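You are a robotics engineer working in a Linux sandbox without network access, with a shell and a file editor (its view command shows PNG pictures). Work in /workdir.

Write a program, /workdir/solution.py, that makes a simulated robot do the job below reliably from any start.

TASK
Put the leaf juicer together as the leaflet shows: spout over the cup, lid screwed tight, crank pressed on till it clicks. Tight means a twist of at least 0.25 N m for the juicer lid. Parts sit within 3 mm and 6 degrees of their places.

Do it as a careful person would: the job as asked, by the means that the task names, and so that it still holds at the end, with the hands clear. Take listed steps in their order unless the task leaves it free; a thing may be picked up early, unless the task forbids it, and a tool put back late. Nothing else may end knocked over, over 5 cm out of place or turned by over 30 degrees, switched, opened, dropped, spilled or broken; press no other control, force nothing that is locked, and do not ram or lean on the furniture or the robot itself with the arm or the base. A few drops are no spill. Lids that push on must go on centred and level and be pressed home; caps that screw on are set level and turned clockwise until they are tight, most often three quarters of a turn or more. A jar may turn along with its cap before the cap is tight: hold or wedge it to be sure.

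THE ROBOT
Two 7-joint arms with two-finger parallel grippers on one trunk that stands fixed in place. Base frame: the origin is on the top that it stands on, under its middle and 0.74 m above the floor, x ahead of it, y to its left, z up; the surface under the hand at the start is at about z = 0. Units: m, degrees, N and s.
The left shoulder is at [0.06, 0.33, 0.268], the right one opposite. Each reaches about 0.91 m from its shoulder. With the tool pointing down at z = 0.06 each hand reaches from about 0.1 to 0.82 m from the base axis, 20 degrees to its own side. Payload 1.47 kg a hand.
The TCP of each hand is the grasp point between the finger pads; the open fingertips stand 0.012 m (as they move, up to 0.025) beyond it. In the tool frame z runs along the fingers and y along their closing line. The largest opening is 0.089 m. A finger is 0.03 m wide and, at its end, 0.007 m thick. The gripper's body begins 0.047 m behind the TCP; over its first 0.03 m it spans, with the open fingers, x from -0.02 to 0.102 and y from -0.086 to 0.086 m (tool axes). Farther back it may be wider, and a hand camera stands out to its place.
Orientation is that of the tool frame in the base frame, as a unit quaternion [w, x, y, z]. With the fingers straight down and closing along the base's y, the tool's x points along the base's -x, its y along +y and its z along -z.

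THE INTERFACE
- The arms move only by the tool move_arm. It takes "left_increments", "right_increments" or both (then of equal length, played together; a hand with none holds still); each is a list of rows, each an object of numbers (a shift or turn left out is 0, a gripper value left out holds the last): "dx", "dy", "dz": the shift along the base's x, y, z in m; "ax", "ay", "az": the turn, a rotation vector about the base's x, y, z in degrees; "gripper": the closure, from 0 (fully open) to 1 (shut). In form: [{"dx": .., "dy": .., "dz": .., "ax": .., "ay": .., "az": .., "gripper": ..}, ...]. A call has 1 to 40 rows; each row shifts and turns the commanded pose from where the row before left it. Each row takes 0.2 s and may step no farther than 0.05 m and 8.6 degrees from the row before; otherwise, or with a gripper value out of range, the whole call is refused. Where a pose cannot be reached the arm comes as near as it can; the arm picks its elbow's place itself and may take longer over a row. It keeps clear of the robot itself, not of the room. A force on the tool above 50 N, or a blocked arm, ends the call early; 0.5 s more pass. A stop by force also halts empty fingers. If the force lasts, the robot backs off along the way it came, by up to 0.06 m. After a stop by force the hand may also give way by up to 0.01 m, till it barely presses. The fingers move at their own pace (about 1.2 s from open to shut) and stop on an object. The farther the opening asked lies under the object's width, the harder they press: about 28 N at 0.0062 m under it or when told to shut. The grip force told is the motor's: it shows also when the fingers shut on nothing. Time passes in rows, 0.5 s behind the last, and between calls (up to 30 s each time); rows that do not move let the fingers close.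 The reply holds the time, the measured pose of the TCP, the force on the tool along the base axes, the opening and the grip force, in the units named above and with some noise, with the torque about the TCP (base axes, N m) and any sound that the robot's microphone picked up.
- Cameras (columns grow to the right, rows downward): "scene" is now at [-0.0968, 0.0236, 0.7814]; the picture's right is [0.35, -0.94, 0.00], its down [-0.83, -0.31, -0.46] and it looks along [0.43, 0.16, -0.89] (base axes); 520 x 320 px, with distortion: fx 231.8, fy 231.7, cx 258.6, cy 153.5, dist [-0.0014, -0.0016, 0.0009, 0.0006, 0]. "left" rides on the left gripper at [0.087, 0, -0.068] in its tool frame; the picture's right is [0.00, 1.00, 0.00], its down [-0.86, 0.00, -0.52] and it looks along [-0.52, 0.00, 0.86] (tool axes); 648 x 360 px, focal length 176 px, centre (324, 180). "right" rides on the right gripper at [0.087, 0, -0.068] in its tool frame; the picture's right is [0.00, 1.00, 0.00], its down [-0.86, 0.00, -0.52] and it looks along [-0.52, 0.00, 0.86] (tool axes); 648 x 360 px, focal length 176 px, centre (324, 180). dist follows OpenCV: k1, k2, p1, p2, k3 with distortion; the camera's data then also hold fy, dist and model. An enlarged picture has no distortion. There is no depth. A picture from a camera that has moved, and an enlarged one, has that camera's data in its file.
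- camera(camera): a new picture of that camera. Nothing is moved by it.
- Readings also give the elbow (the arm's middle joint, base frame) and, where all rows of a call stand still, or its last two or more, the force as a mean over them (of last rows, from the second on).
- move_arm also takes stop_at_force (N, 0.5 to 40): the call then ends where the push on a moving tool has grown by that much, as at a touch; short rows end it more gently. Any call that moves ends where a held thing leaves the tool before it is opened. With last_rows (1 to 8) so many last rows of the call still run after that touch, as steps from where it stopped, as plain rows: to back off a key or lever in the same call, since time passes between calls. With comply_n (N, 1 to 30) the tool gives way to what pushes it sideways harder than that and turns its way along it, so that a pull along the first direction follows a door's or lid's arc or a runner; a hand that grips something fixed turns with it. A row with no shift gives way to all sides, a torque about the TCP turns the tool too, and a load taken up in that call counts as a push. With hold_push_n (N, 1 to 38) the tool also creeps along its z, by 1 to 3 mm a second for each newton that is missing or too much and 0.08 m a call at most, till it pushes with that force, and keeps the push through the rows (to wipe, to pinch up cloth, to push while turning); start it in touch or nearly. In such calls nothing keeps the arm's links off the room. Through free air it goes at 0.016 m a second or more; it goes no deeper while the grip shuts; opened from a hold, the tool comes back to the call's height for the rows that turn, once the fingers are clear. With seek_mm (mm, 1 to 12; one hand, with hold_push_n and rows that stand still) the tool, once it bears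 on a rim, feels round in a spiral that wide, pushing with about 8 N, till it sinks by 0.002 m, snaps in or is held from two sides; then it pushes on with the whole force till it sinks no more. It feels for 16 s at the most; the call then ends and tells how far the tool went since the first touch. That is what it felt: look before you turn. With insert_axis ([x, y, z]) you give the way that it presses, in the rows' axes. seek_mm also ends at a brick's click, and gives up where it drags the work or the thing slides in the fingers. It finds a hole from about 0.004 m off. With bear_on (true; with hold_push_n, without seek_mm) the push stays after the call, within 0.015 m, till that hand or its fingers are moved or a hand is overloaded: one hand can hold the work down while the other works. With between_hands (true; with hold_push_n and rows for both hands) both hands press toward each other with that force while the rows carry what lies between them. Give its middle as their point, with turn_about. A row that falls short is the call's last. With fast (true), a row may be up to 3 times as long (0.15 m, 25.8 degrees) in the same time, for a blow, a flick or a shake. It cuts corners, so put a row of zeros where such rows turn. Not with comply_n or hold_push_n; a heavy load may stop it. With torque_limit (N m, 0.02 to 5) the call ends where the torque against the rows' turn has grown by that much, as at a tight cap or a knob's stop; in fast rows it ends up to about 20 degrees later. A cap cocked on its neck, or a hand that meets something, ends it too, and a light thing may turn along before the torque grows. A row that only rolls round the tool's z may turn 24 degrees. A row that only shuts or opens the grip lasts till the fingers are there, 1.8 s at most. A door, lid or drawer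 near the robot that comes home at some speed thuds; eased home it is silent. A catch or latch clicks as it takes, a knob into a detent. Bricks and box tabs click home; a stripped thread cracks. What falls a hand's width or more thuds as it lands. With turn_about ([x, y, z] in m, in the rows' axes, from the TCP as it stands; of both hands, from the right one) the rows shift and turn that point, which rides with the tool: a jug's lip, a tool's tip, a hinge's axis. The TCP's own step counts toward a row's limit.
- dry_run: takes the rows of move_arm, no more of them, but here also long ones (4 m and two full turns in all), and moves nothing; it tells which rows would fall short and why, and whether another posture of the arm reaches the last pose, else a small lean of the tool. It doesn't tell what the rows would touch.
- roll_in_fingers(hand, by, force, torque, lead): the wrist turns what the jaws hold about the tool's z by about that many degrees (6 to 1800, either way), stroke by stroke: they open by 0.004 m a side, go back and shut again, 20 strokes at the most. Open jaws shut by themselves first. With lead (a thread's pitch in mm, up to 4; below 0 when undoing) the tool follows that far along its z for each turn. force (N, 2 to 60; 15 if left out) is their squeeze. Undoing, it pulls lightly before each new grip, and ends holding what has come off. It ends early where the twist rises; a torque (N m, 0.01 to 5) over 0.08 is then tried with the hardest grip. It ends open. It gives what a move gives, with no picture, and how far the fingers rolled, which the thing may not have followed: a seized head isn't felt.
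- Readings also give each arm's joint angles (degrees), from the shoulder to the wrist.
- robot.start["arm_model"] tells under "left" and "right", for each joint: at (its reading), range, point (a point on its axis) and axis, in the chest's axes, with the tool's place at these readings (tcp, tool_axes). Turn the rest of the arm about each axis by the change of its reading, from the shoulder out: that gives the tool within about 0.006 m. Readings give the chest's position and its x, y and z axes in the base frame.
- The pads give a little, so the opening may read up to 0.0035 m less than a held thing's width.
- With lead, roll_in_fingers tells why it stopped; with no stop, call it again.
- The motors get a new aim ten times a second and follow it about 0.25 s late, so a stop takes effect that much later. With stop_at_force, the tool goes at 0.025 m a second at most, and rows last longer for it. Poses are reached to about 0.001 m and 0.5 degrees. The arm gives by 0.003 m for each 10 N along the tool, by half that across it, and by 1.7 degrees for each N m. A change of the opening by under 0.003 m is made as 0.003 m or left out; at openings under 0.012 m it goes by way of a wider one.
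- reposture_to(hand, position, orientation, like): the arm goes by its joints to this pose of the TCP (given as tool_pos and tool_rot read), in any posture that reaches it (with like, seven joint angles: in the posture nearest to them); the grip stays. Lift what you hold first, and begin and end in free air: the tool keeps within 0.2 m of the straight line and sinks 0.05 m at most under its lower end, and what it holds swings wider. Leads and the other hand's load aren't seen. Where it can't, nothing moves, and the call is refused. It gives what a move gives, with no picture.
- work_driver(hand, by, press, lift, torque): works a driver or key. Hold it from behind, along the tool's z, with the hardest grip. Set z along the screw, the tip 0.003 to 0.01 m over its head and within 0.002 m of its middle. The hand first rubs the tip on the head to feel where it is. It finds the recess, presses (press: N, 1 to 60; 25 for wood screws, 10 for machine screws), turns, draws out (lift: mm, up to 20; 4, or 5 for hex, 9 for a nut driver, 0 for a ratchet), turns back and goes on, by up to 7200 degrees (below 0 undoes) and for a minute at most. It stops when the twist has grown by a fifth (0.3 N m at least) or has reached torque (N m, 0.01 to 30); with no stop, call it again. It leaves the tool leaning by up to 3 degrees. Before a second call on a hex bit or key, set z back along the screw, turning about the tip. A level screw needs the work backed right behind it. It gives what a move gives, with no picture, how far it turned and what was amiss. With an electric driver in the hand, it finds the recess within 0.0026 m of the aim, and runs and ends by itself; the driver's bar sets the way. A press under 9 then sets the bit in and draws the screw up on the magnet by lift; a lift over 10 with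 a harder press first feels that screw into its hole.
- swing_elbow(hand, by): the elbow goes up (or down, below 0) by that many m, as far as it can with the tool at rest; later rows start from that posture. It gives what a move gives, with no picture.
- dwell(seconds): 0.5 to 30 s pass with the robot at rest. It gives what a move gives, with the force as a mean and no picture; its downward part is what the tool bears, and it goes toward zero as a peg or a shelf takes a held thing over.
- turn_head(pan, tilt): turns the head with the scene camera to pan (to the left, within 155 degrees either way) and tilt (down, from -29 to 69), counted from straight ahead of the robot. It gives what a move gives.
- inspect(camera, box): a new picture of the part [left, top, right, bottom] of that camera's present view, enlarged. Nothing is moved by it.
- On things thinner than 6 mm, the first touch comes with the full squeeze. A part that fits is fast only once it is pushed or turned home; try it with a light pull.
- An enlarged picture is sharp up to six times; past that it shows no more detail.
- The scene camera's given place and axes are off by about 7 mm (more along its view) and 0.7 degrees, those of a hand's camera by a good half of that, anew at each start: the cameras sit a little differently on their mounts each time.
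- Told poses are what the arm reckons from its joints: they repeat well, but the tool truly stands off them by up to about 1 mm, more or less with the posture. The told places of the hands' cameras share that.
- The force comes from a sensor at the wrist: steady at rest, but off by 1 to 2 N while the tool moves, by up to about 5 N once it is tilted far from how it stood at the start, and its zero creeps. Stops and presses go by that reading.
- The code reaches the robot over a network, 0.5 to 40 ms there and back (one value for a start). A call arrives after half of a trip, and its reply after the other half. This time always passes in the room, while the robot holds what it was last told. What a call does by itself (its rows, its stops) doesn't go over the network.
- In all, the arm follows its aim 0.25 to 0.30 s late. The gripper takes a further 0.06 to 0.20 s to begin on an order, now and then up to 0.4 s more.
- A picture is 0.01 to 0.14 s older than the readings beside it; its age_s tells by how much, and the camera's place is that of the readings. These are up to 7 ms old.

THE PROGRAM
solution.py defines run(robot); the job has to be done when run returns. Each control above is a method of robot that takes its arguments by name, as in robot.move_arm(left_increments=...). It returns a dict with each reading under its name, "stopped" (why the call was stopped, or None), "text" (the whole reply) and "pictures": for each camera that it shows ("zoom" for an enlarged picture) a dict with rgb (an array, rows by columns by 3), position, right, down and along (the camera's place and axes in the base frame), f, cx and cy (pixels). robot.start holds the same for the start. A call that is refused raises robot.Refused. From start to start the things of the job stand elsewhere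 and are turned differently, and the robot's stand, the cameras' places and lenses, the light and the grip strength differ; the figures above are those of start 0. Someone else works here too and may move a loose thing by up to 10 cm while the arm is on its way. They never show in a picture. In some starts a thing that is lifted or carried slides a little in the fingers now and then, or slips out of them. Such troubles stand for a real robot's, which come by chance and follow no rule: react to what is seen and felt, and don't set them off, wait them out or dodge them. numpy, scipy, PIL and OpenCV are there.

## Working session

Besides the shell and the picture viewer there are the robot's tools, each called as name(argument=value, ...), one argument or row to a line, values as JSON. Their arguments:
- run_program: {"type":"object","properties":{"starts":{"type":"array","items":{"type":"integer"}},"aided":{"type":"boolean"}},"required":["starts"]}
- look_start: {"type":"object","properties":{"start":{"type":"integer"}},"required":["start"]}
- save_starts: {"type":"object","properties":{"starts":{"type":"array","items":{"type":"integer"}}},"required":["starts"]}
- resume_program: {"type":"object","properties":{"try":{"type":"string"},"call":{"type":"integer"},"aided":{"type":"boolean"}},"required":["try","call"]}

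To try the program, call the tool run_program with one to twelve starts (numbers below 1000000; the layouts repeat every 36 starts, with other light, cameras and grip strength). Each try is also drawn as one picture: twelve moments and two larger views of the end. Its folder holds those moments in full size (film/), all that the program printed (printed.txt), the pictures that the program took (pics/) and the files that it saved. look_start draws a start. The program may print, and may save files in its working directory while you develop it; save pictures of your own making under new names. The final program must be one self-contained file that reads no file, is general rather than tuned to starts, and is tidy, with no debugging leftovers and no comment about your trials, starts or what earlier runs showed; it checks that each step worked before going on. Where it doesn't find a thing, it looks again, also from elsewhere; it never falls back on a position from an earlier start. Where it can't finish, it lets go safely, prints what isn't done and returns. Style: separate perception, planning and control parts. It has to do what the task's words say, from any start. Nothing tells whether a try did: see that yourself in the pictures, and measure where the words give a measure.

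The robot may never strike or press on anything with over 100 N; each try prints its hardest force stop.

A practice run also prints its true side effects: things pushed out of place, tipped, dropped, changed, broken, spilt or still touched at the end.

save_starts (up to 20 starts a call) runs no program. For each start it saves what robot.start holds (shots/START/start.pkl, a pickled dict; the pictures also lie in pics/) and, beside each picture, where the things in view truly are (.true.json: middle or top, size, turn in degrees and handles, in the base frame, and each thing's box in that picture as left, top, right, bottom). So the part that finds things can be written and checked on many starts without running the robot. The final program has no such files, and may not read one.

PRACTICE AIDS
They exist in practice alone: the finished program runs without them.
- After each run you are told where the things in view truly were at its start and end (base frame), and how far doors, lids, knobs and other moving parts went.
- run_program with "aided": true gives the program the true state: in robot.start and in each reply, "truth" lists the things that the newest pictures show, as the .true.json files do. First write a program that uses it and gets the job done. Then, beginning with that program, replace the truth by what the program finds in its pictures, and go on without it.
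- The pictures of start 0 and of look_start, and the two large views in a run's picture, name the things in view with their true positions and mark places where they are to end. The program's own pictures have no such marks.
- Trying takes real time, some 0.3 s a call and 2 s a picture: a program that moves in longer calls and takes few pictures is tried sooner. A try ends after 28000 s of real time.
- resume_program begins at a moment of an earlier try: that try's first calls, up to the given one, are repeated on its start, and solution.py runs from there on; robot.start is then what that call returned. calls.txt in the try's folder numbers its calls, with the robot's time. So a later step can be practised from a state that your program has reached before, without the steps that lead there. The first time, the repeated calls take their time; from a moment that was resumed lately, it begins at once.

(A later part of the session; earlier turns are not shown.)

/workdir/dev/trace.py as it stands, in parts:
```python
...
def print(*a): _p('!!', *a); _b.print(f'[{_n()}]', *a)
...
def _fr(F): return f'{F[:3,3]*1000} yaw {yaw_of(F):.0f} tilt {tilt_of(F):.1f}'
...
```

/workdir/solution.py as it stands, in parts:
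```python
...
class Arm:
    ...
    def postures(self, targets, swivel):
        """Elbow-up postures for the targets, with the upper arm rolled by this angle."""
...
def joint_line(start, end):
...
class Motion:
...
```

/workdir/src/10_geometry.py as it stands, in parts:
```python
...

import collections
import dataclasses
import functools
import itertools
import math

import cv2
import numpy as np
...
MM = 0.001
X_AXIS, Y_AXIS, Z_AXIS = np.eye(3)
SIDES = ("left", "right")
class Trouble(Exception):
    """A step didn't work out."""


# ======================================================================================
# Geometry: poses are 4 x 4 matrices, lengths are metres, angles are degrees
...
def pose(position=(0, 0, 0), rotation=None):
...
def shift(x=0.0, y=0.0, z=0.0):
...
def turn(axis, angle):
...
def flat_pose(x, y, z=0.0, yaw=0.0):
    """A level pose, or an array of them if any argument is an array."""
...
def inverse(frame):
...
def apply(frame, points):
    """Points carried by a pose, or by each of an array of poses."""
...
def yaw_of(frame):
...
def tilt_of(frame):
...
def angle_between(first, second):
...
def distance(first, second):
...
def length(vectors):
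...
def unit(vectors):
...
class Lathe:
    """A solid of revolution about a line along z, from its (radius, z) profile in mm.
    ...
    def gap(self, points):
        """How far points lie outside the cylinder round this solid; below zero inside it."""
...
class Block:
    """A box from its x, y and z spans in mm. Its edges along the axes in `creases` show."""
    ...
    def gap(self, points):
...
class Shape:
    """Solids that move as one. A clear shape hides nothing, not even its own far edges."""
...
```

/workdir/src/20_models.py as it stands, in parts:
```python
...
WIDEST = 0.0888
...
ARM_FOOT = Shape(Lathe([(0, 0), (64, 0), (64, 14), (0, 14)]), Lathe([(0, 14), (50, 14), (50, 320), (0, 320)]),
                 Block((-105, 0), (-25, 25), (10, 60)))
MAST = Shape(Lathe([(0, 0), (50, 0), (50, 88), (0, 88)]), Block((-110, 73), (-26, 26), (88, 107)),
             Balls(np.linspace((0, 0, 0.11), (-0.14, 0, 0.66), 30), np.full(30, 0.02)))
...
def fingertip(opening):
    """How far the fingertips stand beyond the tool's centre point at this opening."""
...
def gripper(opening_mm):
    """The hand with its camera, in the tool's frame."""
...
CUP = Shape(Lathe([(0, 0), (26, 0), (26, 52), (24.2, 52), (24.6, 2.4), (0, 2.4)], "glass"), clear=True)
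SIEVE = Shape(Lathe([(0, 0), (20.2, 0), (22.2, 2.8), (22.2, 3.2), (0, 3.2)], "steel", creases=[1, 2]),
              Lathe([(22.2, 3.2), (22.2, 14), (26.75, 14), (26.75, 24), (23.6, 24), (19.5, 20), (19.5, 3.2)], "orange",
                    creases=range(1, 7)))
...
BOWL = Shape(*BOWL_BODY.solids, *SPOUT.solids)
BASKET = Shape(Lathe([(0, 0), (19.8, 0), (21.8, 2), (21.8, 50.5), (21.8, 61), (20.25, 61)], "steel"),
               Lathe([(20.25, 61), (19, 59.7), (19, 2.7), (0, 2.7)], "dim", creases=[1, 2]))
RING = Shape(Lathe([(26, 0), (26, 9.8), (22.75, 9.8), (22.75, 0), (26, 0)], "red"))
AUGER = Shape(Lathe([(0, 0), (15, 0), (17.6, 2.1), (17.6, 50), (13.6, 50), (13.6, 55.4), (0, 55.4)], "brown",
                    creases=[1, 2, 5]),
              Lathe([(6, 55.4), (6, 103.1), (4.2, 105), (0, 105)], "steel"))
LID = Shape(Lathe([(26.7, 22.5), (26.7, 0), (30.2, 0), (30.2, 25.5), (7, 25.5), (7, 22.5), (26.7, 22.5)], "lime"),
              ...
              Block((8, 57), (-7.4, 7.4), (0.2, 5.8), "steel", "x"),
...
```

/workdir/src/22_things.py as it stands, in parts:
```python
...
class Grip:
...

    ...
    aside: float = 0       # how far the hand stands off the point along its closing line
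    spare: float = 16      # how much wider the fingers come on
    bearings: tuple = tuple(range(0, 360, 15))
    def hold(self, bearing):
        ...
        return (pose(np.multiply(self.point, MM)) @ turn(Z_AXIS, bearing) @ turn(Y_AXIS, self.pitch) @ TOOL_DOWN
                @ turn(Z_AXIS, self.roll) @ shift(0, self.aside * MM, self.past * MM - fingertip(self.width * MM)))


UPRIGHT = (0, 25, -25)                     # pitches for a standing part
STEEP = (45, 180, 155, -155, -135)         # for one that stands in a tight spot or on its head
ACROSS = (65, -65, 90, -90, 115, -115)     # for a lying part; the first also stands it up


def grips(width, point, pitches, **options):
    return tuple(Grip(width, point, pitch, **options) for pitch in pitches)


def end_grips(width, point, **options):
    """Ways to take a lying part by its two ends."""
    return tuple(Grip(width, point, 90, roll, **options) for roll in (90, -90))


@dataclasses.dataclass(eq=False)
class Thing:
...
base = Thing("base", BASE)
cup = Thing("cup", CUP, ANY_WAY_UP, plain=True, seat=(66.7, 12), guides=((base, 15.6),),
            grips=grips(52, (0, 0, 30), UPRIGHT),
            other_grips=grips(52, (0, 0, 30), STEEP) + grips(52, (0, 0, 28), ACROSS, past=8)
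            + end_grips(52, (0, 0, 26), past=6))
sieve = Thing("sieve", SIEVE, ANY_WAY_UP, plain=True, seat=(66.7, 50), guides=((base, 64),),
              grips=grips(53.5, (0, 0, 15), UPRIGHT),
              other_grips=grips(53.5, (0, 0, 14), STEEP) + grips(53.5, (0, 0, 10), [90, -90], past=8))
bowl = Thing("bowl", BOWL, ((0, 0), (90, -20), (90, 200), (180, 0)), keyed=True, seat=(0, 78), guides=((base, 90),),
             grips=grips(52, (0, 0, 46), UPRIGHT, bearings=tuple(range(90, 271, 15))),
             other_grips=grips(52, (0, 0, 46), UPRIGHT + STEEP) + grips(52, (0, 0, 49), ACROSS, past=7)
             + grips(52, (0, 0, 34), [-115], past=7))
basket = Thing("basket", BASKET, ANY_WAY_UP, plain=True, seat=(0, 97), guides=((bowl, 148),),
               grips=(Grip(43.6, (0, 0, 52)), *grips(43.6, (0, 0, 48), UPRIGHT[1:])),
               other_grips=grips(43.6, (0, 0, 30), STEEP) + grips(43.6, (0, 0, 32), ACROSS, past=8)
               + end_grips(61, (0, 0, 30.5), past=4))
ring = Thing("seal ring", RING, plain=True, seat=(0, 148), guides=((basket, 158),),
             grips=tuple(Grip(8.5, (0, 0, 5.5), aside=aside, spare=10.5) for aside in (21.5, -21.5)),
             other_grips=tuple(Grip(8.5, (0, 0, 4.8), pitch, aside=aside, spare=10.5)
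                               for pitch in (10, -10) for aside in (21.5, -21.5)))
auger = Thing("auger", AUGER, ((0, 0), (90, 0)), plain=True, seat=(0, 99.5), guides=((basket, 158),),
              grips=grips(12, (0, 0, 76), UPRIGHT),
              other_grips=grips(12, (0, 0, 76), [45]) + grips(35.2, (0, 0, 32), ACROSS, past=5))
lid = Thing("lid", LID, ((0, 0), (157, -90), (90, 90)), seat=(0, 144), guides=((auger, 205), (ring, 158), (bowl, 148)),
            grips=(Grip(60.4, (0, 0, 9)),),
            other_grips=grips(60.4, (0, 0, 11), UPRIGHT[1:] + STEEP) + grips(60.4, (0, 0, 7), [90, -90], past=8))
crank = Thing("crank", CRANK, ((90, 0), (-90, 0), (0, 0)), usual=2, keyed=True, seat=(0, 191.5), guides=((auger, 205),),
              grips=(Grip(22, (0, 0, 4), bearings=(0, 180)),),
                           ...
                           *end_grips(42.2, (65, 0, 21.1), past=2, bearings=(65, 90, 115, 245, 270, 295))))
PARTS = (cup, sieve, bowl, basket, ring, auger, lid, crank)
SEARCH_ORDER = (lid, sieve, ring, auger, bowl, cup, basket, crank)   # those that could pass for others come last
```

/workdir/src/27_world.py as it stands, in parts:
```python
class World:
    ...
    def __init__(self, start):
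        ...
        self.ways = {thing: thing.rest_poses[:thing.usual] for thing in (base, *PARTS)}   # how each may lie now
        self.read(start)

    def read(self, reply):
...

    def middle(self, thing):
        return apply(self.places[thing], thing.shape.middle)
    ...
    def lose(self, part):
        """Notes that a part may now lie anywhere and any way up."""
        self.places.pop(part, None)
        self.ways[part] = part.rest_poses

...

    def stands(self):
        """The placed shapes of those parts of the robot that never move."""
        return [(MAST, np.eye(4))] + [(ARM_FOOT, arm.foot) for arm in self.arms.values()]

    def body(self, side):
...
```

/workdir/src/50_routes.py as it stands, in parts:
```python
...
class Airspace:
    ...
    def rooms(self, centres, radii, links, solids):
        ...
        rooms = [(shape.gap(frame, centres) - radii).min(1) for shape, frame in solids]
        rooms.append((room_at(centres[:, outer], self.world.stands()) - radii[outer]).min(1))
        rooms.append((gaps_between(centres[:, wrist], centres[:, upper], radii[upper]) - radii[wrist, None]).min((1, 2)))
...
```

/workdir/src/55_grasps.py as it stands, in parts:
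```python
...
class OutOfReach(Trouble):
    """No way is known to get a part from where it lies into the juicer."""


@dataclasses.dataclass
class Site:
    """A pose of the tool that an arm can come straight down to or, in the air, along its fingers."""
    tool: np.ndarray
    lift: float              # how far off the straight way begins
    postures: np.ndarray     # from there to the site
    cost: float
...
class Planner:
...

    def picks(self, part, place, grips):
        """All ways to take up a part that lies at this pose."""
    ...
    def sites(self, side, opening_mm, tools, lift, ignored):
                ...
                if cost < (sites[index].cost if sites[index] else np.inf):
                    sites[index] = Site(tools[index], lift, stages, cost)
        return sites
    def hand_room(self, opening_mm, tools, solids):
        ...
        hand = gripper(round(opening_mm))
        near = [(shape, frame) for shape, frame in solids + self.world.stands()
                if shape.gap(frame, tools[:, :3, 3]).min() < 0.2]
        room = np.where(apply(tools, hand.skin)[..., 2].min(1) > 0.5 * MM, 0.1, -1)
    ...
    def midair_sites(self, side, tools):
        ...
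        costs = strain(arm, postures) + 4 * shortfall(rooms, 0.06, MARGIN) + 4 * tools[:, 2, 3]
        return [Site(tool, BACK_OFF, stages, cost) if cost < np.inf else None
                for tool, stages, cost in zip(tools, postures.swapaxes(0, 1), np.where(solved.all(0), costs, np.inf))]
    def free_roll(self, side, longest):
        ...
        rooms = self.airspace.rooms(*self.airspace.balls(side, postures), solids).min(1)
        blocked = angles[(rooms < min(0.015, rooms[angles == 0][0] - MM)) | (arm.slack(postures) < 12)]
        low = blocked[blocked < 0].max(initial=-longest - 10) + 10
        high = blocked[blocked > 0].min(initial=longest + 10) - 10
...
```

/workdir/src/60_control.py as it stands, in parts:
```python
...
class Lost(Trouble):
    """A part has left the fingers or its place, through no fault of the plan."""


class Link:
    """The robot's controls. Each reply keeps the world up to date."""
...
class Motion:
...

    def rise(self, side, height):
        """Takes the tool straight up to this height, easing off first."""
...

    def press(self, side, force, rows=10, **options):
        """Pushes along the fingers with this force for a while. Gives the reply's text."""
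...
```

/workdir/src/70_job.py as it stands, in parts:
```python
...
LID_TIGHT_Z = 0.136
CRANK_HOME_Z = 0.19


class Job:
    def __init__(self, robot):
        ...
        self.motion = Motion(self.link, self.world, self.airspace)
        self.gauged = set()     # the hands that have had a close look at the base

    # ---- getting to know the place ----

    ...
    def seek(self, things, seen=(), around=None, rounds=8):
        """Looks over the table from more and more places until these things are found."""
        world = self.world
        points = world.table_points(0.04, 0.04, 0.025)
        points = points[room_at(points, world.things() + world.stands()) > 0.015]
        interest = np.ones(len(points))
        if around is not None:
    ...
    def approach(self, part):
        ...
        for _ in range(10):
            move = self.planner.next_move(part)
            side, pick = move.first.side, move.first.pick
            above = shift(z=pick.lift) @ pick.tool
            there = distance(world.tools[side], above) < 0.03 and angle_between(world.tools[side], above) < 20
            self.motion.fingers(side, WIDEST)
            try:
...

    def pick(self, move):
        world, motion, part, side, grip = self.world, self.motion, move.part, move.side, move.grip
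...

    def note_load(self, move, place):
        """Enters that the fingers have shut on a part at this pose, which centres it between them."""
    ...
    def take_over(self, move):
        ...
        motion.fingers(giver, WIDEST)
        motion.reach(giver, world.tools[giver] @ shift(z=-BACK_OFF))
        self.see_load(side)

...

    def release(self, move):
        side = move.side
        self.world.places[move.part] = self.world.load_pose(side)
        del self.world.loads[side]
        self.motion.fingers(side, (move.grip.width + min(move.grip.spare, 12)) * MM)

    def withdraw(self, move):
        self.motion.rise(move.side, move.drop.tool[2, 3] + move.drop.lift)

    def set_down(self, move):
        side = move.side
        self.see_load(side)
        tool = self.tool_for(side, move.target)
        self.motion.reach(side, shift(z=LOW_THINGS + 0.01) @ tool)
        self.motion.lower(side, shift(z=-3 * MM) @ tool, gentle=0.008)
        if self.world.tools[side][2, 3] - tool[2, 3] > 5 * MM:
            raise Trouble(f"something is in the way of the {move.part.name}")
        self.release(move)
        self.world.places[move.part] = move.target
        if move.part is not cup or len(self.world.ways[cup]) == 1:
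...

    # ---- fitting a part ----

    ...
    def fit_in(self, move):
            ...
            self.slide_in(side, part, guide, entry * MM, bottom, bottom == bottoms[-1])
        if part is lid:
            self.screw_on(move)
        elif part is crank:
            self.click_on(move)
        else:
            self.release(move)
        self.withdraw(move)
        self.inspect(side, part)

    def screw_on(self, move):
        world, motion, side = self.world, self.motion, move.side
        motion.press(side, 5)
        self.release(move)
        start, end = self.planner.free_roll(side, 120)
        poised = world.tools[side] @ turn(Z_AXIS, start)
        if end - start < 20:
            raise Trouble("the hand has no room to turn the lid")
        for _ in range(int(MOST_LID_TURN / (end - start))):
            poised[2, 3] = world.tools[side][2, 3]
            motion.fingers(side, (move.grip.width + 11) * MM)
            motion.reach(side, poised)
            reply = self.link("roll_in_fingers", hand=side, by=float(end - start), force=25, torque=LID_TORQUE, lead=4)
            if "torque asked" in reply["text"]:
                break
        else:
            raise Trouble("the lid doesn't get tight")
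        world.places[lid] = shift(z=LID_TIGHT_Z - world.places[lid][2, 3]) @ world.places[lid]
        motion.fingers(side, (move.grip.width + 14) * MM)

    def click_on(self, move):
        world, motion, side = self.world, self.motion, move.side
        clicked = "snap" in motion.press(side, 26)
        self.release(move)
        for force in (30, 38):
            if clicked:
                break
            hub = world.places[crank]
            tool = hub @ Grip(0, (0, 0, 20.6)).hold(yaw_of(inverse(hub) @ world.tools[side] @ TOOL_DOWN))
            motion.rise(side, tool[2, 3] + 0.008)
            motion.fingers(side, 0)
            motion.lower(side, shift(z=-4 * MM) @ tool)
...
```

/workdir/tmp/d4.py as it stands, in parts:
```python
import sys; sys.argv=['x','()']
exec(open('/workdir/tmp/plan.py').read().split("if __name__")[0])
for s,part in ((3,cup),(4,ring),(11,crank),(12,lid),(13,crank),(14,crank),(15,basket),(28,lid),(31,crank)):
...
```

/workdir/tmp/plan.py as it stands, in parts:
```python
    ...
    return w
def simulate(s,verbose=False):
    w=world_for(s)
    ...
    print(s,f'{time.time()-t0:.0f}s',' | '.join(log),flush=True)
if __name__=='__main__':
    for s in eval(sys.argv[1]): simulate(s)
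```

View /workdir/tmp/m.png

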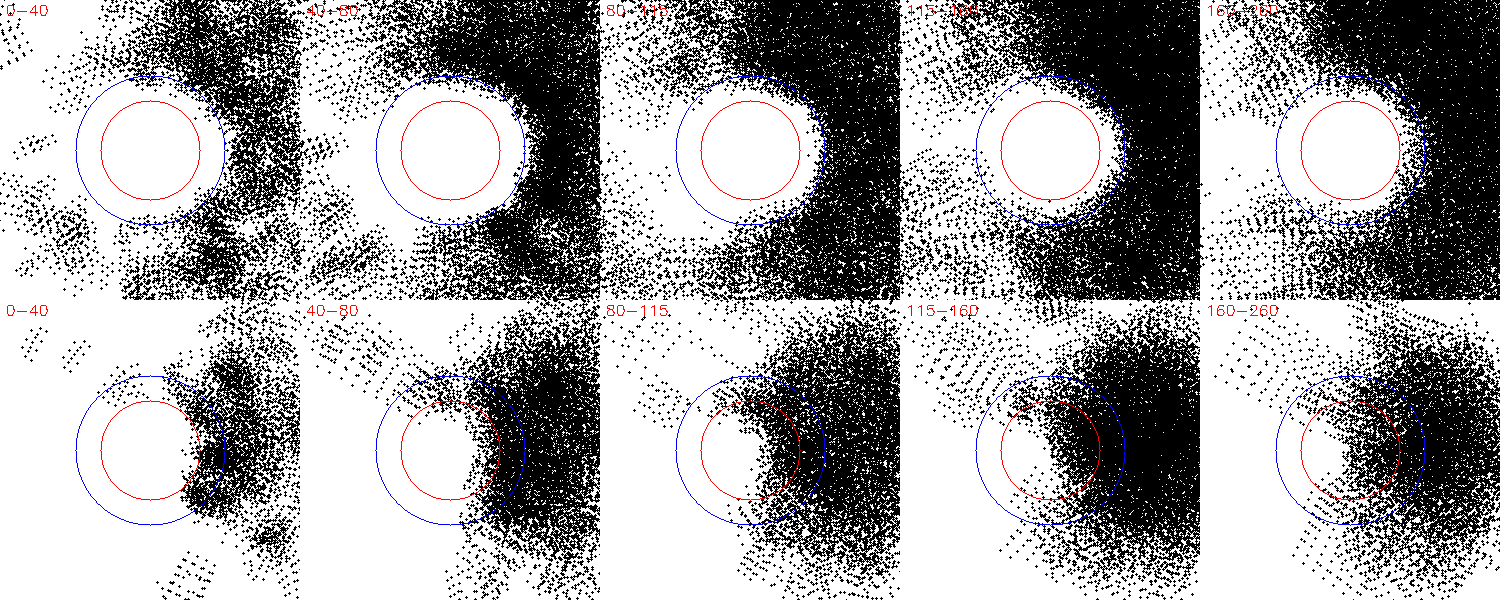

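```bash
cd /workdir; python3 - <<'E'
import re
def sub(f,a,b,c=1):
    s=open(f).read(); assert a in s,(f,a); open(f,'w').write(s.replace(a,b) if c==0 else s.replace(a,b,c))
sub('src/20_models.py','''MAST = Shape(''','''ARM_KEEP_OUT = Shape(Lathe([(0, 0), (75, 0), (75, 125), (0, 125)]), Lathe([(0, 125), (66, 125), (66, 320), (0, 320)]),
                     Block((-105, 0), (-25, 25), (10, 60)))
MAST = Shape(''')
sub('src/27_world.py','''    def stands(self):
        """The placed shapes of those parts of the robot that never move."""
        return [(MAST, np.eye(4))] + [(ARM_FOOT, arm.foot) for arm in self.arms.values()]
''','''    def stands(self, foot=ARM_FOOT):
        """The placed shapes of those parts of the robot that never move."""
        return [(MAST, np.eye(4))] + [(foot, arm.foot) for arm in self.arms.values()]

    def keep_outs(self):
        """The stands with the space round them into which the robot won't take a hand."""
        return self.stands(ARM_KEEP_OUT)
''')
sub('src/50_routes.py','room_at(centres[:, outer], self.world.stands())','room_at(centres[:, outer], self.world.keep_outs())')
sub('src/55_grasps.py','in solids + self.world.stands()\n','in solids + self.world.keep_outs()\n')
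sub('src/55_grasps.py','''        blocked = angles[(rooms < min(0.015, rooms[angles == 0][0] - MM)) | (arm.slack(postures) < 12)]
''','''        slacks = arm.slack(postures)
        blocked = angles[(rooms < min(0.015, rooms[angles == 0][0] - MM)) | (slacks < min(12, slacks[angles == 0][0]))]
''')
s=open('src/22_things.py').read()
a=s.index('UPRIGHT = '); b=s.index('@dataclasses.dataclass(eq=False)')
s=s[:a]+'''UPRIGHT = (0, 25, -25)
ALL_ROUND = (*UPRIGHT, 45, -45, 65, -65, 90, -90, 115, -115, 135, -135, 155, -155, 180)


def grips(width, point, pitches=ALL_ROUND, past=0, **options):
    """Ways to take a round part across. The more they come from the side, the farther they go past its axis."""
    return tuple(Grip(width, point, pitch, past=past * abs(math.sin(math.radians(pitch))), **options) for pitch in pitches)


def end_grips(width, point, **options):
    """Ways to take a lying part by its two ends."""
    return tuple(Grip(width, point, 90, roll, **options) for roll in (90, -90))


'''+s[b:]
a=s.index('cup = Thing'); b=s.index('PARTS = ')
s=s[:a]+'''cup = Thing("cup", CUP, ANY_WAY_UP, plain=True, seat=(66.7, 12), guides=((base, 15.6),),
            grips=grips(52, (0, 0, 30), UPRIGHT),
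            other_grips=grips(52, (0, 0, 28), past=8) + end_grips(52, (0, 0, 26), past=6))
sieve = Thing("sieve", SIEVE, ANY_WAY_UP, plain=True, seat=(66.7, 50), guides=((base, 64),),
              grips=grips(53.5, (0, 0, 15), UPRIGHT),
              other_grips=grips(53.5, (0, 0, 15), (45, -45, 90, -90), past=6) + grips(44.4, (0, 0, 11), ALL_ROUND[-5:]))
bowl = Thing("bowl", BOWL, ((0, 0), (90, -20), (90, 200), (180, 0)), keyed=True, seat=(0, 78), guides=((base, 90),),
             grips=grips(52, (0, 0, 46), UPRIGHT, bearings=tuple(range(90, 271, 15))),
             other_grips=grips(52, (0, 0, 49), past=7) + grips(52, (0, 0, 34), ALL_ROUND[-7:], past=7))
basket = Thing("basket", BASKET, ANY_WAY_UP, plain=True, seat=(0, 97), guides=((bowl, 148),),
               grips=(Grip(43.6, (0, 0, 52)), *grips(43.6, (0, 0, 48), UPRIGHT[1:])),
               other_grips=grips(43.6, (0, 0, 31), past=8) + end_grips(61, (0, 0, 30.5), past=4))
ring = Thing("seal ring", RING, plain=True, seat=(0, 148), guides=((basket, 158),),
             grips=tuple(Grip(8.5, (0, 0, 5.5), aside=aside, spare=10.5) for aside in (21.5, -21.5)),
             other_grips=tuple(Grip(8.5, (0, 0, 4.8), pitch, aside=aside, spare=10.5)
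                               for pitch in (10, -10) for aside in (21.5, -21.5)))
auger = Thing("auger", AUGER, ((0, 0), (90, 0)), plain=True, seat=(0, 99.5), guides=((basket, 158),),
              grips=grips(12, (0, 0, 76), UPRIGHT),
              other_grips=grips(12, (0, 0, 80), ALL_ROUND[3:], past=5) + grips(35.2, (0, 0, 30), past=5))
lid = Thing("lid", LID, ((0, 0), (157, -90), (90, 90)), seat=(0, 144), guides=((auger, 205), (ring, 158), (bowl, 148)),
            grips=(Grip(60.4, (0, 0, 9)),), other_grips=grips(60.4, (0, 0, 12), past=6))
crank = Thing("crank", CRANK, ((90, 0), (-90, 0), (0, 0)), usual=2, keyed=True, seat=(0, 191.5), guides=((auger, 205),),
              grips=(Grip(22, (0, 0, 4), bearings=(0, 180)),),
              other_grips=grips(22, (65, 0, 28), past=3) + end_grips(20.6, (0, 0, 10.3), past=2)
              + end_grips(42.2, (65, 0, 21.1), past=2))
'''+s[b:]
open('src/22_things.py','w').write(s)
E
cat > tmp/dropplan.py <<'E'
exec(open('/workdir/tmp/plan.py').read().split('def simulate')[0])
def case(seed):
    rng=np.random.default_rng(seed)
    while True:
        s=int(rng.integers(36)); w=world_for(s)
        if w is None: continue
        part=PARTS[rng.integers(8)]
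        if part not in w.places: continue
        src=w.middle(part); del w.places[part]
        for p in PARTS[:PARTS.index(part)]: w.places[p]=w.places[base]@p.seat_pose; w.fitted.append(p)
        rest=part.rest_poses[rng.integers(len(part.rest_poses))]
        at=src+(w.places[base][:3,3]-src)*rng.uniform(0,1)**2; ang=rng.uniform(0,6.283); d=np.array([np.cos(ang),np.sin(ang),0])
        F=flat_pose(*at[:2],0,rng.uniform(0,360))@pose(-apply(rest,part.shape.middle)*(1,1,0))@rest
        solids=w.things()+w.stands()+[(WALLS,w.table)]
        free=lambda F: room_at(apply(F,part.shape.skin),solids).min()>0.001
        if not free(F): continue
        hit=False
        for k in range(int(rng.exponential(0.1)/0.004)):
            G=pose(0.004*d)@F
            if not free(G): hit=True; break
            F=G
        if hit: F=pose(-d*rng.exponential(0.008))@F
        if not w.on_table(apply(F,part.shape.middle)[None],0.01)[0] or not free(F): continue
        w.places[part]=F
        names=[t.name for t in w.places if t is not part]+['mast','lfoot','rfoot','wall']
        gaps=[sh.gap(f,apply(F,part.shape.skin)).min() for sh,f in w.things(without=[part])+w.stands()+[(WALLS,w.table)]]
        return s,w,part,sorted(zip(np.round(np.multiply(gaps,1000)).astype(int).tolist(),names))[:2]
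if __name__=='__main__':
  for seed in eval(sys.argv[1]):
    s,w,part,near=case(seed); A=Airspace(w); P=Planner(w,A); t0=time.time()
    try:
        m=P.next_move(part); f=m.first; r=f'{"pass " if m.giver else ""}{f.side} p{f.grip.pitch} r{f.grip.roll} {"seat" if m.seats else "stage %d"%tilt_of(m.target)} {m.cost:.1f}'
    except Trouble: r='FAIL'
    print(seed,s,part.name,'tilt',round(tilt_of(w.places[part])),w.middle(part)[:2],near,r,f'{time.time()-t0:.1f}s',flush=True)
E
(python3 tmp/dropplan.py "range(0,300,2)" > tmp/dp0.txt &  python3 tmp/dropplan.py "range(1,300,2)" > tmp/dp1.txt; wait); cat tmp/dp0.txt tmp/dp1.txt | wc -l; grep -h FAIL tmp/dp?.txt
```

```text
300
62 16 seal ring tilt 0 [0.12 0.42] [(21, 'lfoot'), (71, 'base')] FAIL 0.4s
298 17 seal ring tilt 0 [0.16 0.4 ] [(34, 'lfoot'), (150, 'auger')] FAIL 1.0s
1 16 lid tilt 0 [0.1  0.22] [(5, 'base'), (29, 'cup')] FAIL 0.6s
63 8 sieve tilt 90 [-0.    0.28] [(4, 'lfoot'), (170, 'base')] FAIL 0.1s
125 16 lid tilt 0 [0.09 0.23] [(13, 'base'), (13, 'lfoot')] FAIL 0.4s
269 33 bowl tilt 90 [0.82 0.16] [(25, 'leaflet'), (92, 'wall')] FAIL 0.1s
295 22 seal ring tilt 0 [ 0.05 -0.24] [(3, 'rfoot'), (72, 'base')] FAIL 0.2s
```

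```bash
cd /workdir; cat tmp/dp?.txt | awk '{print $NF+0}' | sort -n | awk '{a[NR]=$1} END{print a[int(NR/2)],a[int(NR*.9)],a[NR]}'; cat tmp/dp?.txt | sed -E 's/^[0-9]+ [0-9]+ (.*) tilt ([0-9]+) .*\] (pass )?(left|right) (p[-0-9]+) (r[-0-9]+) (seat|stage [0-9]+).*/\1 \2 \3\5 \6 \7/' | grep -v FAIL | sort | uniq -c | awk '{printf "%s;", $0} END{print ""}' | tr -s ' '; python3 tmp/plan.py "[5,13,1,15,23]"
```

```text
0.5 1.3 3.1
 6 auger 0 p-25 r0 seat; 18 auger 0 p0 r0 seat; 2 auger 0 p25 r0 seat; 1 auger 0 p45 r0 stage 0; 1 auger 0 p65 r0 stage 0; 13 auger 90 p-25 r0 seat; 6 auger 90 p65 r0 stage 0; 1 auger 90 pass p-115 r0 seat; 3 auger 90 pass p90 r0 seat; 4 basket 0 p-25 r0 seat; 12 basket 0 p0 r0 seat; 1 basket 0 p25 r0 seat; 1 basket 180 pass p-155 r0 seat; 3 basket 180 pass p155 r0 seat; 8 basket 180 pass p180 r0 seat; 1 basket 180 pass p180 r0 stage 0; 5 basket 90 p-25 r0 seat; 9 basket 90 p65 r0 stage 0; 1 basket 90 pass p-115 r0 seat; 1 basket 90 pass p-90 r0 seat; 1 basket 90 pass p90 r90 seat; 5 bowl 0 p0 r0 seat; 1 bowl 180 pass p-155 r0 seat; 2 bowl 180 pass p155 r0 seat; 2 bowl 180 pass p180 r0 seat; 1 bowl 90 p-45 r0 stage 89; 6 bowl 90 p65 r0 stage 0; 2 bowl 90 pass p-90 r0 seat; 1 bowl 90 pass p90 r0 seat; 1 crank 0 p-25 r0 stage 0; 7 crank 0 p0 r0 seat; 2 crank 0 p0 r0 stage 0; 1 crank 0 p25 r0 stage 0; 1 crank 0 p65 r0 stage 0; 16 crank 90 p65 r0 stage 0; 1 crank 90 p90 r90 stage 89; 3 crank 90 pass p90 r-90 seat; 2 crank 90 pass p90 r90 seat; 2 cup 0 p-25 r0 seat; 8 cup 0 p0 r0 seat; 4 cup 180 pass p-135 r0 seat; 3 cup 180 pass p155 r0 seat; 4 cup 180 pass p180 r0 seat; 1 cup 180 pass p180 r0 stage 0; 6 cup 90 p-25 r0 seat; 6 cup 90 p65 r0 stage 0; 1 cup 90 pass p-90 r0 seat; 1 cup 90 pass p135 r0 seat; 1 cup 90 pass p90 r-90 seat; 1 cup 90 pass p90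 r90 stage 0; 2 lid 0 p-25 r0 stage 0; 16 lid 0 p0 r0 seat; 2 lid 157 pass p-135 r0 seat; 3 lid 157 pass p-155 r0 seat; 1 lid 157 pass p135 r0 seat; 3 lid 157 pass p155 r0 seat; 1 lid 157 pass p180 r0 seat; 2 lid 90 p-25 r0 stage 0; 1 lid 90 p90 r0 stage 89; 2 lid 90 pass p-115 r0 seat; 1 lid 90 pass p-115 r0 stage 0; 2 lid 90 pass p115 r0 seat; 2 seal ring 0 p-10 r0 stage 0; 38 seal ring 0 p0 r0 seat; 2 sieve 0 p-25 r0 seat; 10 sieve 0 p0 r0 seat; 1 sieve 180 pass p-155 r0 seat; 3 sieve 180 pass p155 r0 seat; 4 sieve 180 pass p180 r0 seat; 3 sieve 90 p-25 r0 seat; 3 sieve 90 pass p135 r0 seat; 1 sieve 90 pass p135 r0 stage 0;
5 10s cup:ll 1.0/0.4 | sie:lllrrr 0.6/0.5 | bow:rlllll 0.0/0.0 | bas:lrr 0.0/0.0 | sea:rrr 0.0/0.0 | aug:rrr 0.0/0.0 | lid:llrrr 0.8/0.0 | noway | cra*-115:llllll 4.4/0.4 | cra*65:ll 0.4/1.1 | cra:llll 0.0/0.0
13 9s cup:lrrr 0.4/1.0 | noway | sie:lll 4.5/2.1 | bow:lrlr 0.0/0.0 | basket? | sea:rrr 0.0/0.0 | aug:rlll 0.0/0.0 | lid:lrllrr 1.7/0.0 | cra:rlllll 1.2/0.0
1 4s cup:rr 0.6/1.1 | sie:rr 0.4/1.0 | bow:rrll 0.1/0.0 | bas:ll 0.0/0.0 | sea:lrrrrrr 0.0/0.2 | aug:rlrll 0.0/0.0 | lid:lrr 0.0/0.5 | cra*65:lrrr 0.4/1.1 | cra:rrr 0.0/0.0
15 4s cup:lrl 0.0/0.1 | sie:lrr 0.0/0.1 | bow:lrr 0.0/0.1 | bas:rrrrr 3.9/0.4 | sea:rr 0.0/0.0 | aug:rrr 0.0/0.0 | lid:rr 0.0/0.0 | cra*65:rrr 0.4/1.1 | cra:lrrr 0.0/0.0
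23 6s cup:lrrr 0.4/0.5 | sie:rr 0.0/0.0 | bow:rlll 0.0/0.2 | bas:ll 0.0/0.1 | sea:llrrrr 0.4/0.0 | aug:rlrr 0.0/0.0 | lid:rrlll 0.1/0.1 | cra*65:lrrrrrr 4.6/1.5 | cra:rllll 0.2/0.0
```

```bash
cd /workdir; python3 - <<'E'
def sub(f,a,b,c=1):
    s=open(f).read(); assert a in s,(f,a); open(f,'w').write(s.replace(a,b) if c==0 else s.replace(a,b,c))
def between(f,a,b,new):
    s=open(f).read(); i=s.index(a); j=s.index(b,i) if b else len(s); open(f,'w').write(s[:i]+new+s[j:])

# grips with the fingers' corners
f='src/22_things.py'
sub(f,'''    spare: float = 16 ''','''    corner: float = 0      # and along its x, so that slanting fingers hold with their lower corners
    spare: float = 16 ''')
sub(f,'''shift(0, self.aside * MM, self.past * MM - fingertip(self.width * MM)))''','''pose(np.multiply((self.corner, self.aside, self.past), MM))
                @ shift(z=-fingertip(self.width * MM)))''')
sub(f,'''other_grips=tuple(Grip(8.5, (0, 0, 4.8), pitch, aside=aside, spare=10.5)
                               for pitch in (10, -10) for aside in (21.5, -21.5)))''','''other_grips=tuple(Grip(8.5, (0, 0, 2.5), pitch, aside=aside, corner=math.copysign(15, pitch), spare=10.5)
                               for pitch in (45, -45) for aside in (21.5, -21.5)))''')

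sub('src/10_geometry.py','''    """A step didn't work out."""
''','''    """A step didn't work out."""

    weight = 1   # how much of the patience with a step it uses up
''')

f='src/27_world.py'
sub(f,'''        self.read(start)
''','''        self.trails = {}    # where the parts were last that have been lost
        self.read(start)
''')
sub(f,'''        self.places.pop(part, None)
        self.ways[part]''','''        if part in self.places:
            self.trails[part] = self.places.pop(part)[:3, 3]
        self.ways[part]''')
sub(f,'''    def middle(self, thing):''','''    def unload(self, side):
        """Notes that a part has left the fingers where they are. Gives the part."""
        part = self.loads[side][0]
        self.places[part] = self.load_pose(side)
        del self.loads[side]
        return part

    def middle(self, thing):''')

f='src/55_grasps.py'
sub(f,'''into the juicer."""

''','''into the juicer."""

    weight = 2

''')
sub(f,'''    lift: float              # how far off the straight way begins
''','''    entry: np.ndarray        # the pose at which the straight way begins
''')
sub(f,'Site(tools[index], lift, stages, cost)','Site(tools[index], shift(z=lift) @ tools[index], stages, cost)')
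sub(f,'Site(tool, BACK_OFF, stages, cost)','Site(tool, tool @ shift(z=-BACK_OFF), stages, cost)')
sub(f,'''    def picks(self, part, place, grips):''','''    def handling(self, part, grips):
        """The cheapest way to get the fingers onto a part that stays where it is."""
        best = cheapest(self.picks(part, self.world.places[part], grips))
        if best is None:
            raise OutOfReach(f"neither hand can get at the {part.name}")
        return best

    def picks(self, part, place, grips):''')

f='src/60_control.py'
sub(f,'''no fault of the plan."""
''','''no fault of the plan."""

    weight = 0.5
''')
sub(f,'''                del self.world.loads[side]
                self.world.lose(part)
''','''                self.world.lose(self.world.unload(side))
''')
between(f,'    def rise(self','    def press','''    def ease(self, side, way):
        """Shifts the tool by a vector, gently at first."""
        start = self.world.tools[side]
        eased = pose(unit(way) * min(length(way), 0.016)) @ start
        self.rows(side, rows_between(start, eased, 0.008) + rows_between(eased, pose(way) @ start, 0.025))

    def rise(self, side, height):
        """Takes the tool straight up to this height."""
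        way = height - self.world.tools[side][2, 3]
        if way > MM:
            self.ease(side, way * Z_AXIS)

    def back_off(self, side, site):
        """Takes the tool out along a site's straight way, if it is on that way."""
        outward, left = unit((site.entry - site.tool)[:3, 3]), (site.entry - self.world.tools[side])[:3, 3]
        if left @ outward > MM and length(np.cross(left, outward)) < 0.06:
            self.ease(side, left @ outward * outward)

''')

f='src/70_job.py'
sub(f,'''CRANK_HOME_Z = 0.19
''','''CRANK_HOME_Z = 0.19
PATIENCE = 7
''')
sub(f,'''close look at the base
''','''close look at the base
        self.move = None        # the move that is under way
''')
sub(f,'''            above = shift(z=pick.lift) @ pick.tool
            there = distance(world.tools[side], above) < 0.03 and angle_between(world.tools[side], above) < 20
''','''            there = distance(world.tools[side], pick.entry) < 0.03 and angle_between(world.tools[side], pick.entry) < 20
''')
sub(f,'''            move = self.planner.next_move(part)
            side, pick''','''            move = self.move = self.planner.next_move(part)
            side, pick''')
between(f,'    def pick(self','    def note_load','''    def go_round(self, move):
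        """Lowers the open fingers to where they can shut on a part, with a close look on the way."""
        world, motion, part, side, grip = self.world, self.motion, move.part, move.side, move.grip
        motion.fingers(side, (grip.width + grip.spare) * MM)
        tool = move.pick.tool
        lowest = apply(tool, gripper(round(grip.width + grip.spare)).skin)[:, 2].min()
        clear = apply(world.places[part], part.shape.skin)[:, 2].max() + 0.012 - lowest
        motion.reach(side, move.pick.entry)
        motion.reach(side, shift(z=max(clear, LOW_THINGS + 0.01 - lowest)) @ tool)
        if motion.lower(side, shift(z=clear) @ tool, gentle=0):
            raise Trouble(f"the hand met something over the {part.name}")
        if part not in world.fitted:
            self.see_under_hand(move)
        tool = world.places[part] @ move.hold
        motion.reach(side, shift(z=clear) @ tool)
        motion.lower(side, tool)
        if distance(world.tools[side], tool) > 3 * MM:
            raise Trouble(f"the fingers didn't get round the {part.name}")

    def see_under_hand(self, move):
        world, part = self.world, move.part
        view = self.eyes.close_up(move.side, apply(world.places[part], part.shape.skin), 0.012)
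        fit = self.eyes.locate(view, part, (2, 2, 0.7), (0.3, 0.3, 2))
        if fit.agreement < 0.3:
            world.lose(part)
            raise Lost(f"the {part.name} isn't under the hand")
        if part is bowl and move.seats and spout_fit(view, fit.frame).agreement < 0.55:
            raise Trouble("the spout isn't where it seemed to be")
        world.places[part] = laid_like(fit.frame, world.places[part])

    def pick(self, move):
        self.go_round(move)
        if not self.motion.grasp(move.side, move.grip):
            raise Trouble(f"the fingers didn't close on the {move.part.name}")
        self.note_load(move, self.world.places.pop(move.part))
        self.motion.back_off(move.side, move.pick)
        self.see_load(move.side)

''')
sub(f,'''        motion.reach(giver, world.tools[giver] @ shift(z=-BACK_OFF))
''','''        motion.back_off(giver, move.giver.drop)
''')
between(f,'    def release(self','    # ---- fitting a part','''    def release(self, move):
        self.world.unload(move.side)
        self.motion.fingers(move.side, (move.grip.width + min(move.grip.spare, 12)) * MM)

    def set_down(self, move):
        world, side, part = self.world, move.side, move.part
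        self.see_load(side)
        tool = self.tool_for(side, move.target)
        self.motion.reach(side, shift(z=LOW_THINGS + 0.01) @ tool)
        self.motion.lower(side, shift(z=-3 * MM) @ tool, gentle=0.008)
        if world.tools[side][2, 3] - tool[2, 3] > 5 * MM:
            raise Trouble(f"something is in the way of the {part.name}")
        self.release(move)
        world.places[part] = move.target
        if part is not cup or len(world.ways[cup]) == 1:
            world.ways[part] = [shift(z=move.target[2, 3]) @ pose(rotation=move.target[:3, :3])]
        self.motion.back_off(side, move.drop)

''')
between(f,'''        if part is lid:
            self.screw_on(move)''',None,'''        if part is lid:
            self.motion.press(side, 5)
        self.release(move)
        self.motion.back_off(side, move.drop)
        self.inspect(side, part, part.seat[1] * MM)
        world.fitted.append(part)

    def inspect(self, side, part, z):
        """Checks in a picture that a part sits in its place, at this height."""
        world, guide = self.world, part.guides[0][0]
        centre = world.places[guide] @ inverse(guide.seat_pose) @ part.seat_pose
        seat = world.places[part] = flat_pose(*centre[:2, 3], z, yaw_of(world.places[part]))
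        self.motion.fingers(side, WIDEST)
        view = self.eyes.close_up(side, apply(seat, part.shape.skin), 0.02)
        fit = self.eyes.locate(view, part, (1.2, 1.2, 0.5), (0.5, 0.5, 2))
        loose = self.eyes.locate(view, part, (2, 2, 3), (4, 4, 2))
        if max(fit.agreement, loose.agreement) < 0.25:
            if part not in world.fitted:
                world.lose(part)
            raise Trouble(f"the {part.name} isn't seen in its place")
        if loose.agreement > 1.3 * fit.agreement and (distance(loose.frame, seat) > 4 * MM or tilt_of(loose.frame) > 5):
            world.places[part] = loose.frame
            raise Trouble(f"the {part.name} doesn't sit right")
        world.places[part] = laid_like(fit.frame, seat)

    # ---- the steps ----

    def add(self, part):
        """Gets one part into the juicer."""
        world = self.world
        while part not in world.fitted:
            self.seek([part], around=world.trails.get(part))
            if part not in world.places:
                world.lose(part)
                raise Trouble(f"the {part.name} wasn't found")
            move = self.approach(part)
            self.pick(move.first)
            if move.giver:
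                self.take_over(move)
            self.motion.travel(move.side, move.drop.postures)
            (self.fit_in if move.seats else self.set_down)(move)

    def come_to(self, part, grips):
        """Brings a hand over a fitted part. Gives the move by which it can get at it."""
        move = self.move = self.planner.handling(part, grips)
        self.motion.travel(move.side, move.pick.postures)
        self.gauge_base(move.side)
        return move

    def screw_tight(self, part):
        """Turns the lid clockwise, stroke by stroke, until the twist rises."""
        world, motion = self.world, self.motion
        move = self.come_to(part, part.grips)
        self.go_round(move)
        side = move.side
        start, end = self.planner.free_roll(side, 120)
        poised = world.tools[side] @ turn(Z_AXIS, start)
        if end - start < 20:
            raise Trouble("the hand has no room to turn the lid")
        for _ in range(int(MOST_LID_TURN / (end - start))):
            poised[2, 3] = world.tools[side][2, 3]
            motion.fingers(side, (move.grip.width + 11) * MM)
            motion.reach(side, poised)
            text = self.link("roll_in_fingers", hand=side, by=float(end - start), force=25, torque=LID_TORQUE, lead=4)["text"]
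            rolled = float(re.search(r"fingers rolled: (\\S+)", text)[1])
            world.places[part] = shift(z=world.tools[side][2, 3] - poised[2, 3]) @ world.places[part] @ turn(Z_AXIS, -rolled)
            if "torque asked" in text:
                break
        else:
            raise Trouble("the lid doesn't get tight")
        motion.fingers(side, (move.grip.width + 14) * MM)
        motion.back_off(side, move.pick)
        self.inspect(side, part, LID_TIGHT_Z)

    def press_home(self, part):
        """Presses on the crank's hub with shut fingers, harder each time, until it clicks."""
        move = self.come_to(part, [HUB_PRESS])
        side, tool = move.side, self.world.places[part] @ move.hold
        self.motion.fingers(side, 0)
        self.motion.reach(side, shift(z=0.04) @ tool)
        self.motion.lower(side, shift(z=-4 * MM) @ tool)
        clicked = any("snap" in self.motion.press(side, force, rows=15) for force in (26, 32, 38))
        self.motion.back_off(side, move.pick)
        if not clicked:
            raise Trouble("the crank didn't click")
        self.inspect(side, part, CRANK_HOME_Z)

    # ---- what to do when a step goes wrong ----

    def persist(self, step, part):
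        """Does a step, trying again after trouble."""
        failures = 0
        while True:
            try:
                self.recover()
                step(part)
                self.move = None
                return
            except Trouble as trouble:
                print(f"Trouble: {trouble}.")
                self.learn_from(trouble)
                failures += trouble.weight
                if failures >= PATIENCE:
                    raise

    def learn_from(self, trouble):
        move = self.move
        if move and not isinstance(trouble, Lost):
            failed, site = (move.first, move.first.pick) if move.part in self.world.places else (move, move.drop or move.pick)
            self.planner.spoilt.append((failed.side, site.tool))

    def recover(self):
        """Leaves the hands of a failed move empty and high up."""
        world, motion = self.world, self.motion
        steps = {step.side: step for step in (self.move, self.move.first)} if self.move else {}
        for side, step in sorted(steps.items(), key=lambda pair: pair[0] in world.loads):
            if side not in world.loads:
                motion.fingers(side, max(world.openings[side], step.grip.width * MM) + 0.012)
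            for site in filter(None, (step.pick, step.drop)):
                motion.back_off(side, site)
            if side in world.loads:
                self.move = self.planner.way_down(dataclasses.replace(step, giver=None))
                motion.travel(side, self.move.drop.postures)
                self.set_down(self.move)
        self.move = None

    def let_go(self):
        """Puts down whatever is still held, where it is if there is no better way."""
        try:
            self.recover()
        except Trouble:
            for side in list(self.world.loads):
                start = self.world.tools[side]
                self.motion.lower(side, shift(z=-start[2, 3]) @ start)
                self.world.unload(side)
                self.motion.fingers(side, WIDEST)
                self.motion.rise(side, start[2, 3])

    def stand_clear(self):
        """Takes both hands away from the juicer."""
        world = self.world
        for side in SIDES:
            if base in world.places and distance(world.tools[side], world.places[base] @ shift(z=0.2)) < 0.2:
                self.motion.rise(side, 0.36)


def run(robot):
    job = Job(robot)
    steps = [("put in", job.add, part) for part in PARTS]
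    steps.insert(PARTS.index(lid) + 1, ("screw tight", job.screw_tight, lid))
    steps.append(("press home", job.press_home, crank))
    try:
        job.calibrate()
        job.find_furniture()
        job.find_juicer()
        while steps:
            job.persist(*steps[0][1:])
            del steps[0]
        print("The juicer is put together.")
    except Trouble as trouble:
        print(f"Giving up: {trouble}. Not done:", ", ".join(f"{what} the {part.name}" for what, _, part in steps) + ".")
    with contextlib.suppress(Trouble):
        job.let_go()
        job.stand_clear()
''')
sub('src/10_geometry.py','import collections\n','import collections\nimport contextlib\n')
sub('src/10_geometry.py','import math\n','import math\nimport re\n')
sub('src/22_things.py','''PARTS = (''','''HUB_PRESS = Grip(0, (0, 0, 20.6), spare=0)
PARTS = (''')
sub(f,'''        """Looks over the table from more and more places until these things are found."""
        world = self.world
''','''        """Looks over the table from more and more places until these things are found."""
        world = self.world
        if all(thing in world.places for thing in things):
            return
''')
E
grep -n "\.lift\|OutOfReach" src/*.py; python3 - <<'E'
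exec(open('/workdir/dev/lib.py').read())
for g in ring.other_grips:
    h=g.hold(0); sk=apply(h,gripper(19).skin); i=sk[:,2].argmin(); print(g.pitch,sk[i]*1000)
print(crank.shape.gap(np.eye(4),apply(HUB_PRESS.hold(0),gripper(0).skin)).min())
E
```

```text
src/55_grasps.py:7:class OutOfReach(Trouble):
src/55_grasps.py:69:            raise OutOfReach(f"neither hand can bring the {part.name} to its place")
src/55_grasps.py:101:            raise OutOfReach(f"neither hand can get at the {part.name}")
src/55_grasps.py:114:                sites = self.sites(side, grip.width + grip.spare, place @ holds, self.lift(part, place), ignored)
src/55_grasps.py:175:        lift = max(self.lift(part, target) for _, target in pairs)
45 [ 0.57 31.    1.66]
45 [  0.57 -12.     1.66]
-45 [-129.94    6.5    -3.32]
-45 [-129.94  -36.5    -3.32]
3.469446951953614e-18
```

```bash
cd /workdir; cat > dev/ed.py <<'E'
def sub(f,a,b,c=1):
    f='/workdir/'+f; s=open(f).read(); assert a in s,(f,a); open(f,'w').write(s.replace(a,b) if c==0 else s.replace(a,b,c))
def between(f,a,b,new):
    f='/workdir/'+f; s=open(f).read(); i=s.index(a); j=s.index(b,i) if b else len(s); open(f,'w').write(s[:i]+new+s[j:])
E
python3 - <<'E'
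exec(open('dev/ed.py').read())
f='src/22_things.py'
sub(f,'for pitch in (45, -45) for aside','for pitch in (45, 25, -25) for aside')
sub(f,'HUB_PRESS = Grip(0, (0, 0, 20.6), spare=0)','HUB_PRESS = Grip(0, (0, 0, 20.6), past=-4, spare=0)')
f='src/70_job.py'
sub(f,'''        self.motion.lower(side, shift(z=-4 * MM) @ tool)
        clicked''','''        self.motion.lower(side, shift(z=-8 * MM) @ tool, gentle=0.01)
        clicked''')
sub(f,'''                self.learn_from(trouble)
''','''                self.learn_from(trouble, part)
''')
sub(f,'''    def learn_from(self, trouble):
        move = self.move
        if move and not isinstance(trouble, Lost):
            failed, site = (move.first, move.first.pick) if move.part in self.world.places else (move, move.drop or move.pick)
''','''    def learn_from(self, trouble, part):
        """Has a part looked for anew if it seems out of reach, and else shuns the pose that failed."""
        world, move = self.world, self.move
        if isinstance(trouble, OutOfReach) and part not in world.fitted:
            world.lose(part)
        elif move and not isinstance(trouble, Lost):
            failed, site = (move.first, move.first.pick) if part in world.places else (move, move.drop)
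''')
E
cat > dev/drop.py <<'E'


# ---- development: lets parts fall on purpose, to practise the recovery ----
_D = dict(rng=None, count=collections.Counter(), armed=None)
_CHANCE = {cup: 0.6, sieve: 0.6, bowl: 0.6, basket: 0.5, ring: 0.4, auger: 0.6, lid: 0.6, crank: 0.5}
_pick0, _follow0 = Job.pick, Motion.follow
def _pick(self, move):
    _pick0(self, move)
    if _D['rng'] is None: _D['rng'] = np.random.default_rng(int(abs(self.world.places[base][0, 3]) * 1e8))
    if _D['rng'].random() < _CHANCE[move.part] and _D['count'][move.part] < 2:
        _D['count'][move.part] += 1; _D['armed'] = move.side
def _follow(self, side, route):
    if _D['armed'] != side or not route or side not in self.world.loads: return _follow0(self, side, route)
    _D['armed'] = None; arm = self.world.arms[side]; part = self.world.loads[side][0]
    qs = np.vstack([joint_line(a, b) for a, b in itertools.pairwise([self.world.postures[side], *route])])
    path = arm.tools(qs); k = int(_D['rng'].random() ** 1.3 * len(path)); path = path[:k + 3]
    keep = [path[0]]
    for t in path[1:]:
        if distance(t, keep[-1]) > 0.03 or angle_between(t, keep[-1]) > 6: keep.append(t)
    rows = [row for a, b in zip(keep, keep[1:]) for row in rows_between(a, b, 0.049)] or [np.zeros(6)]
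    names = ("dx", "dy", "dz", "ax", "ay", "az")
    rows = [dict(zip(names, map(float, np.r_[row[:3], np.degrees(row[3:])]))) for row in rows]
    rows[max(0, len(rows) - 3)]['gripper'] = 0
    for first in range(0, len(rows), 40): self.link("move_arm", **{f"{side}_increments": rows[first:first + 40]})
    self.fingers(side, WIDEST); self.link("dwell", seconds=2)
    print('DROP', part.name, _fr(self.world.load_pose(side)))
    self.world.lose(self.world.unload(side))
    raise Lost(f"the {part.name} slipped out of the fingers")
Job.pick, Motion.follow = _pick, _follow
E
cat > dev/build.sh <<'E'
#!/bin/sh
# build.sh [final|drop]
cd /workdir
case "$1" in
 final) cat src/*.py > solution.py;;
 drop) cat src/*.py dev/trace.py dev/rec.py dev/drop.py > solution.py;;
 *) cat src/*.py dev/trace.py dev/rec.py > solution.py;;
esac
python3 -c "import ast;ast.parse(open('/workdir/solution.py').read())"; wc -l solution.py
E
dev/build.sh; python3 tmp/dropplan.py "[62,298,295]"; du -sh runs; df -h /workdir | tail -1
```

```text
2503 solution.py
62 16 seal ring tilt 0 [0.12 0.42] [(21, 'lfoot'), (71, 'base')] left p45 r0 stage 0 9.6 1.0s
298 17 seal ring tilt 0 [0.16 0.4 ] [(34, 'lfoot'), (150, 'auger')] right p45 r0 stage 0 6.3 1.7s
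295 22 seal ring tilt 0 [ 0.05 -0.24] [(3, 'rfoot'), (72, 'base')] left p45 r0 stage 0 10.3 0.8s
3.3G	runs
/dev/vda        252G  5.0G   77G   7% /
```

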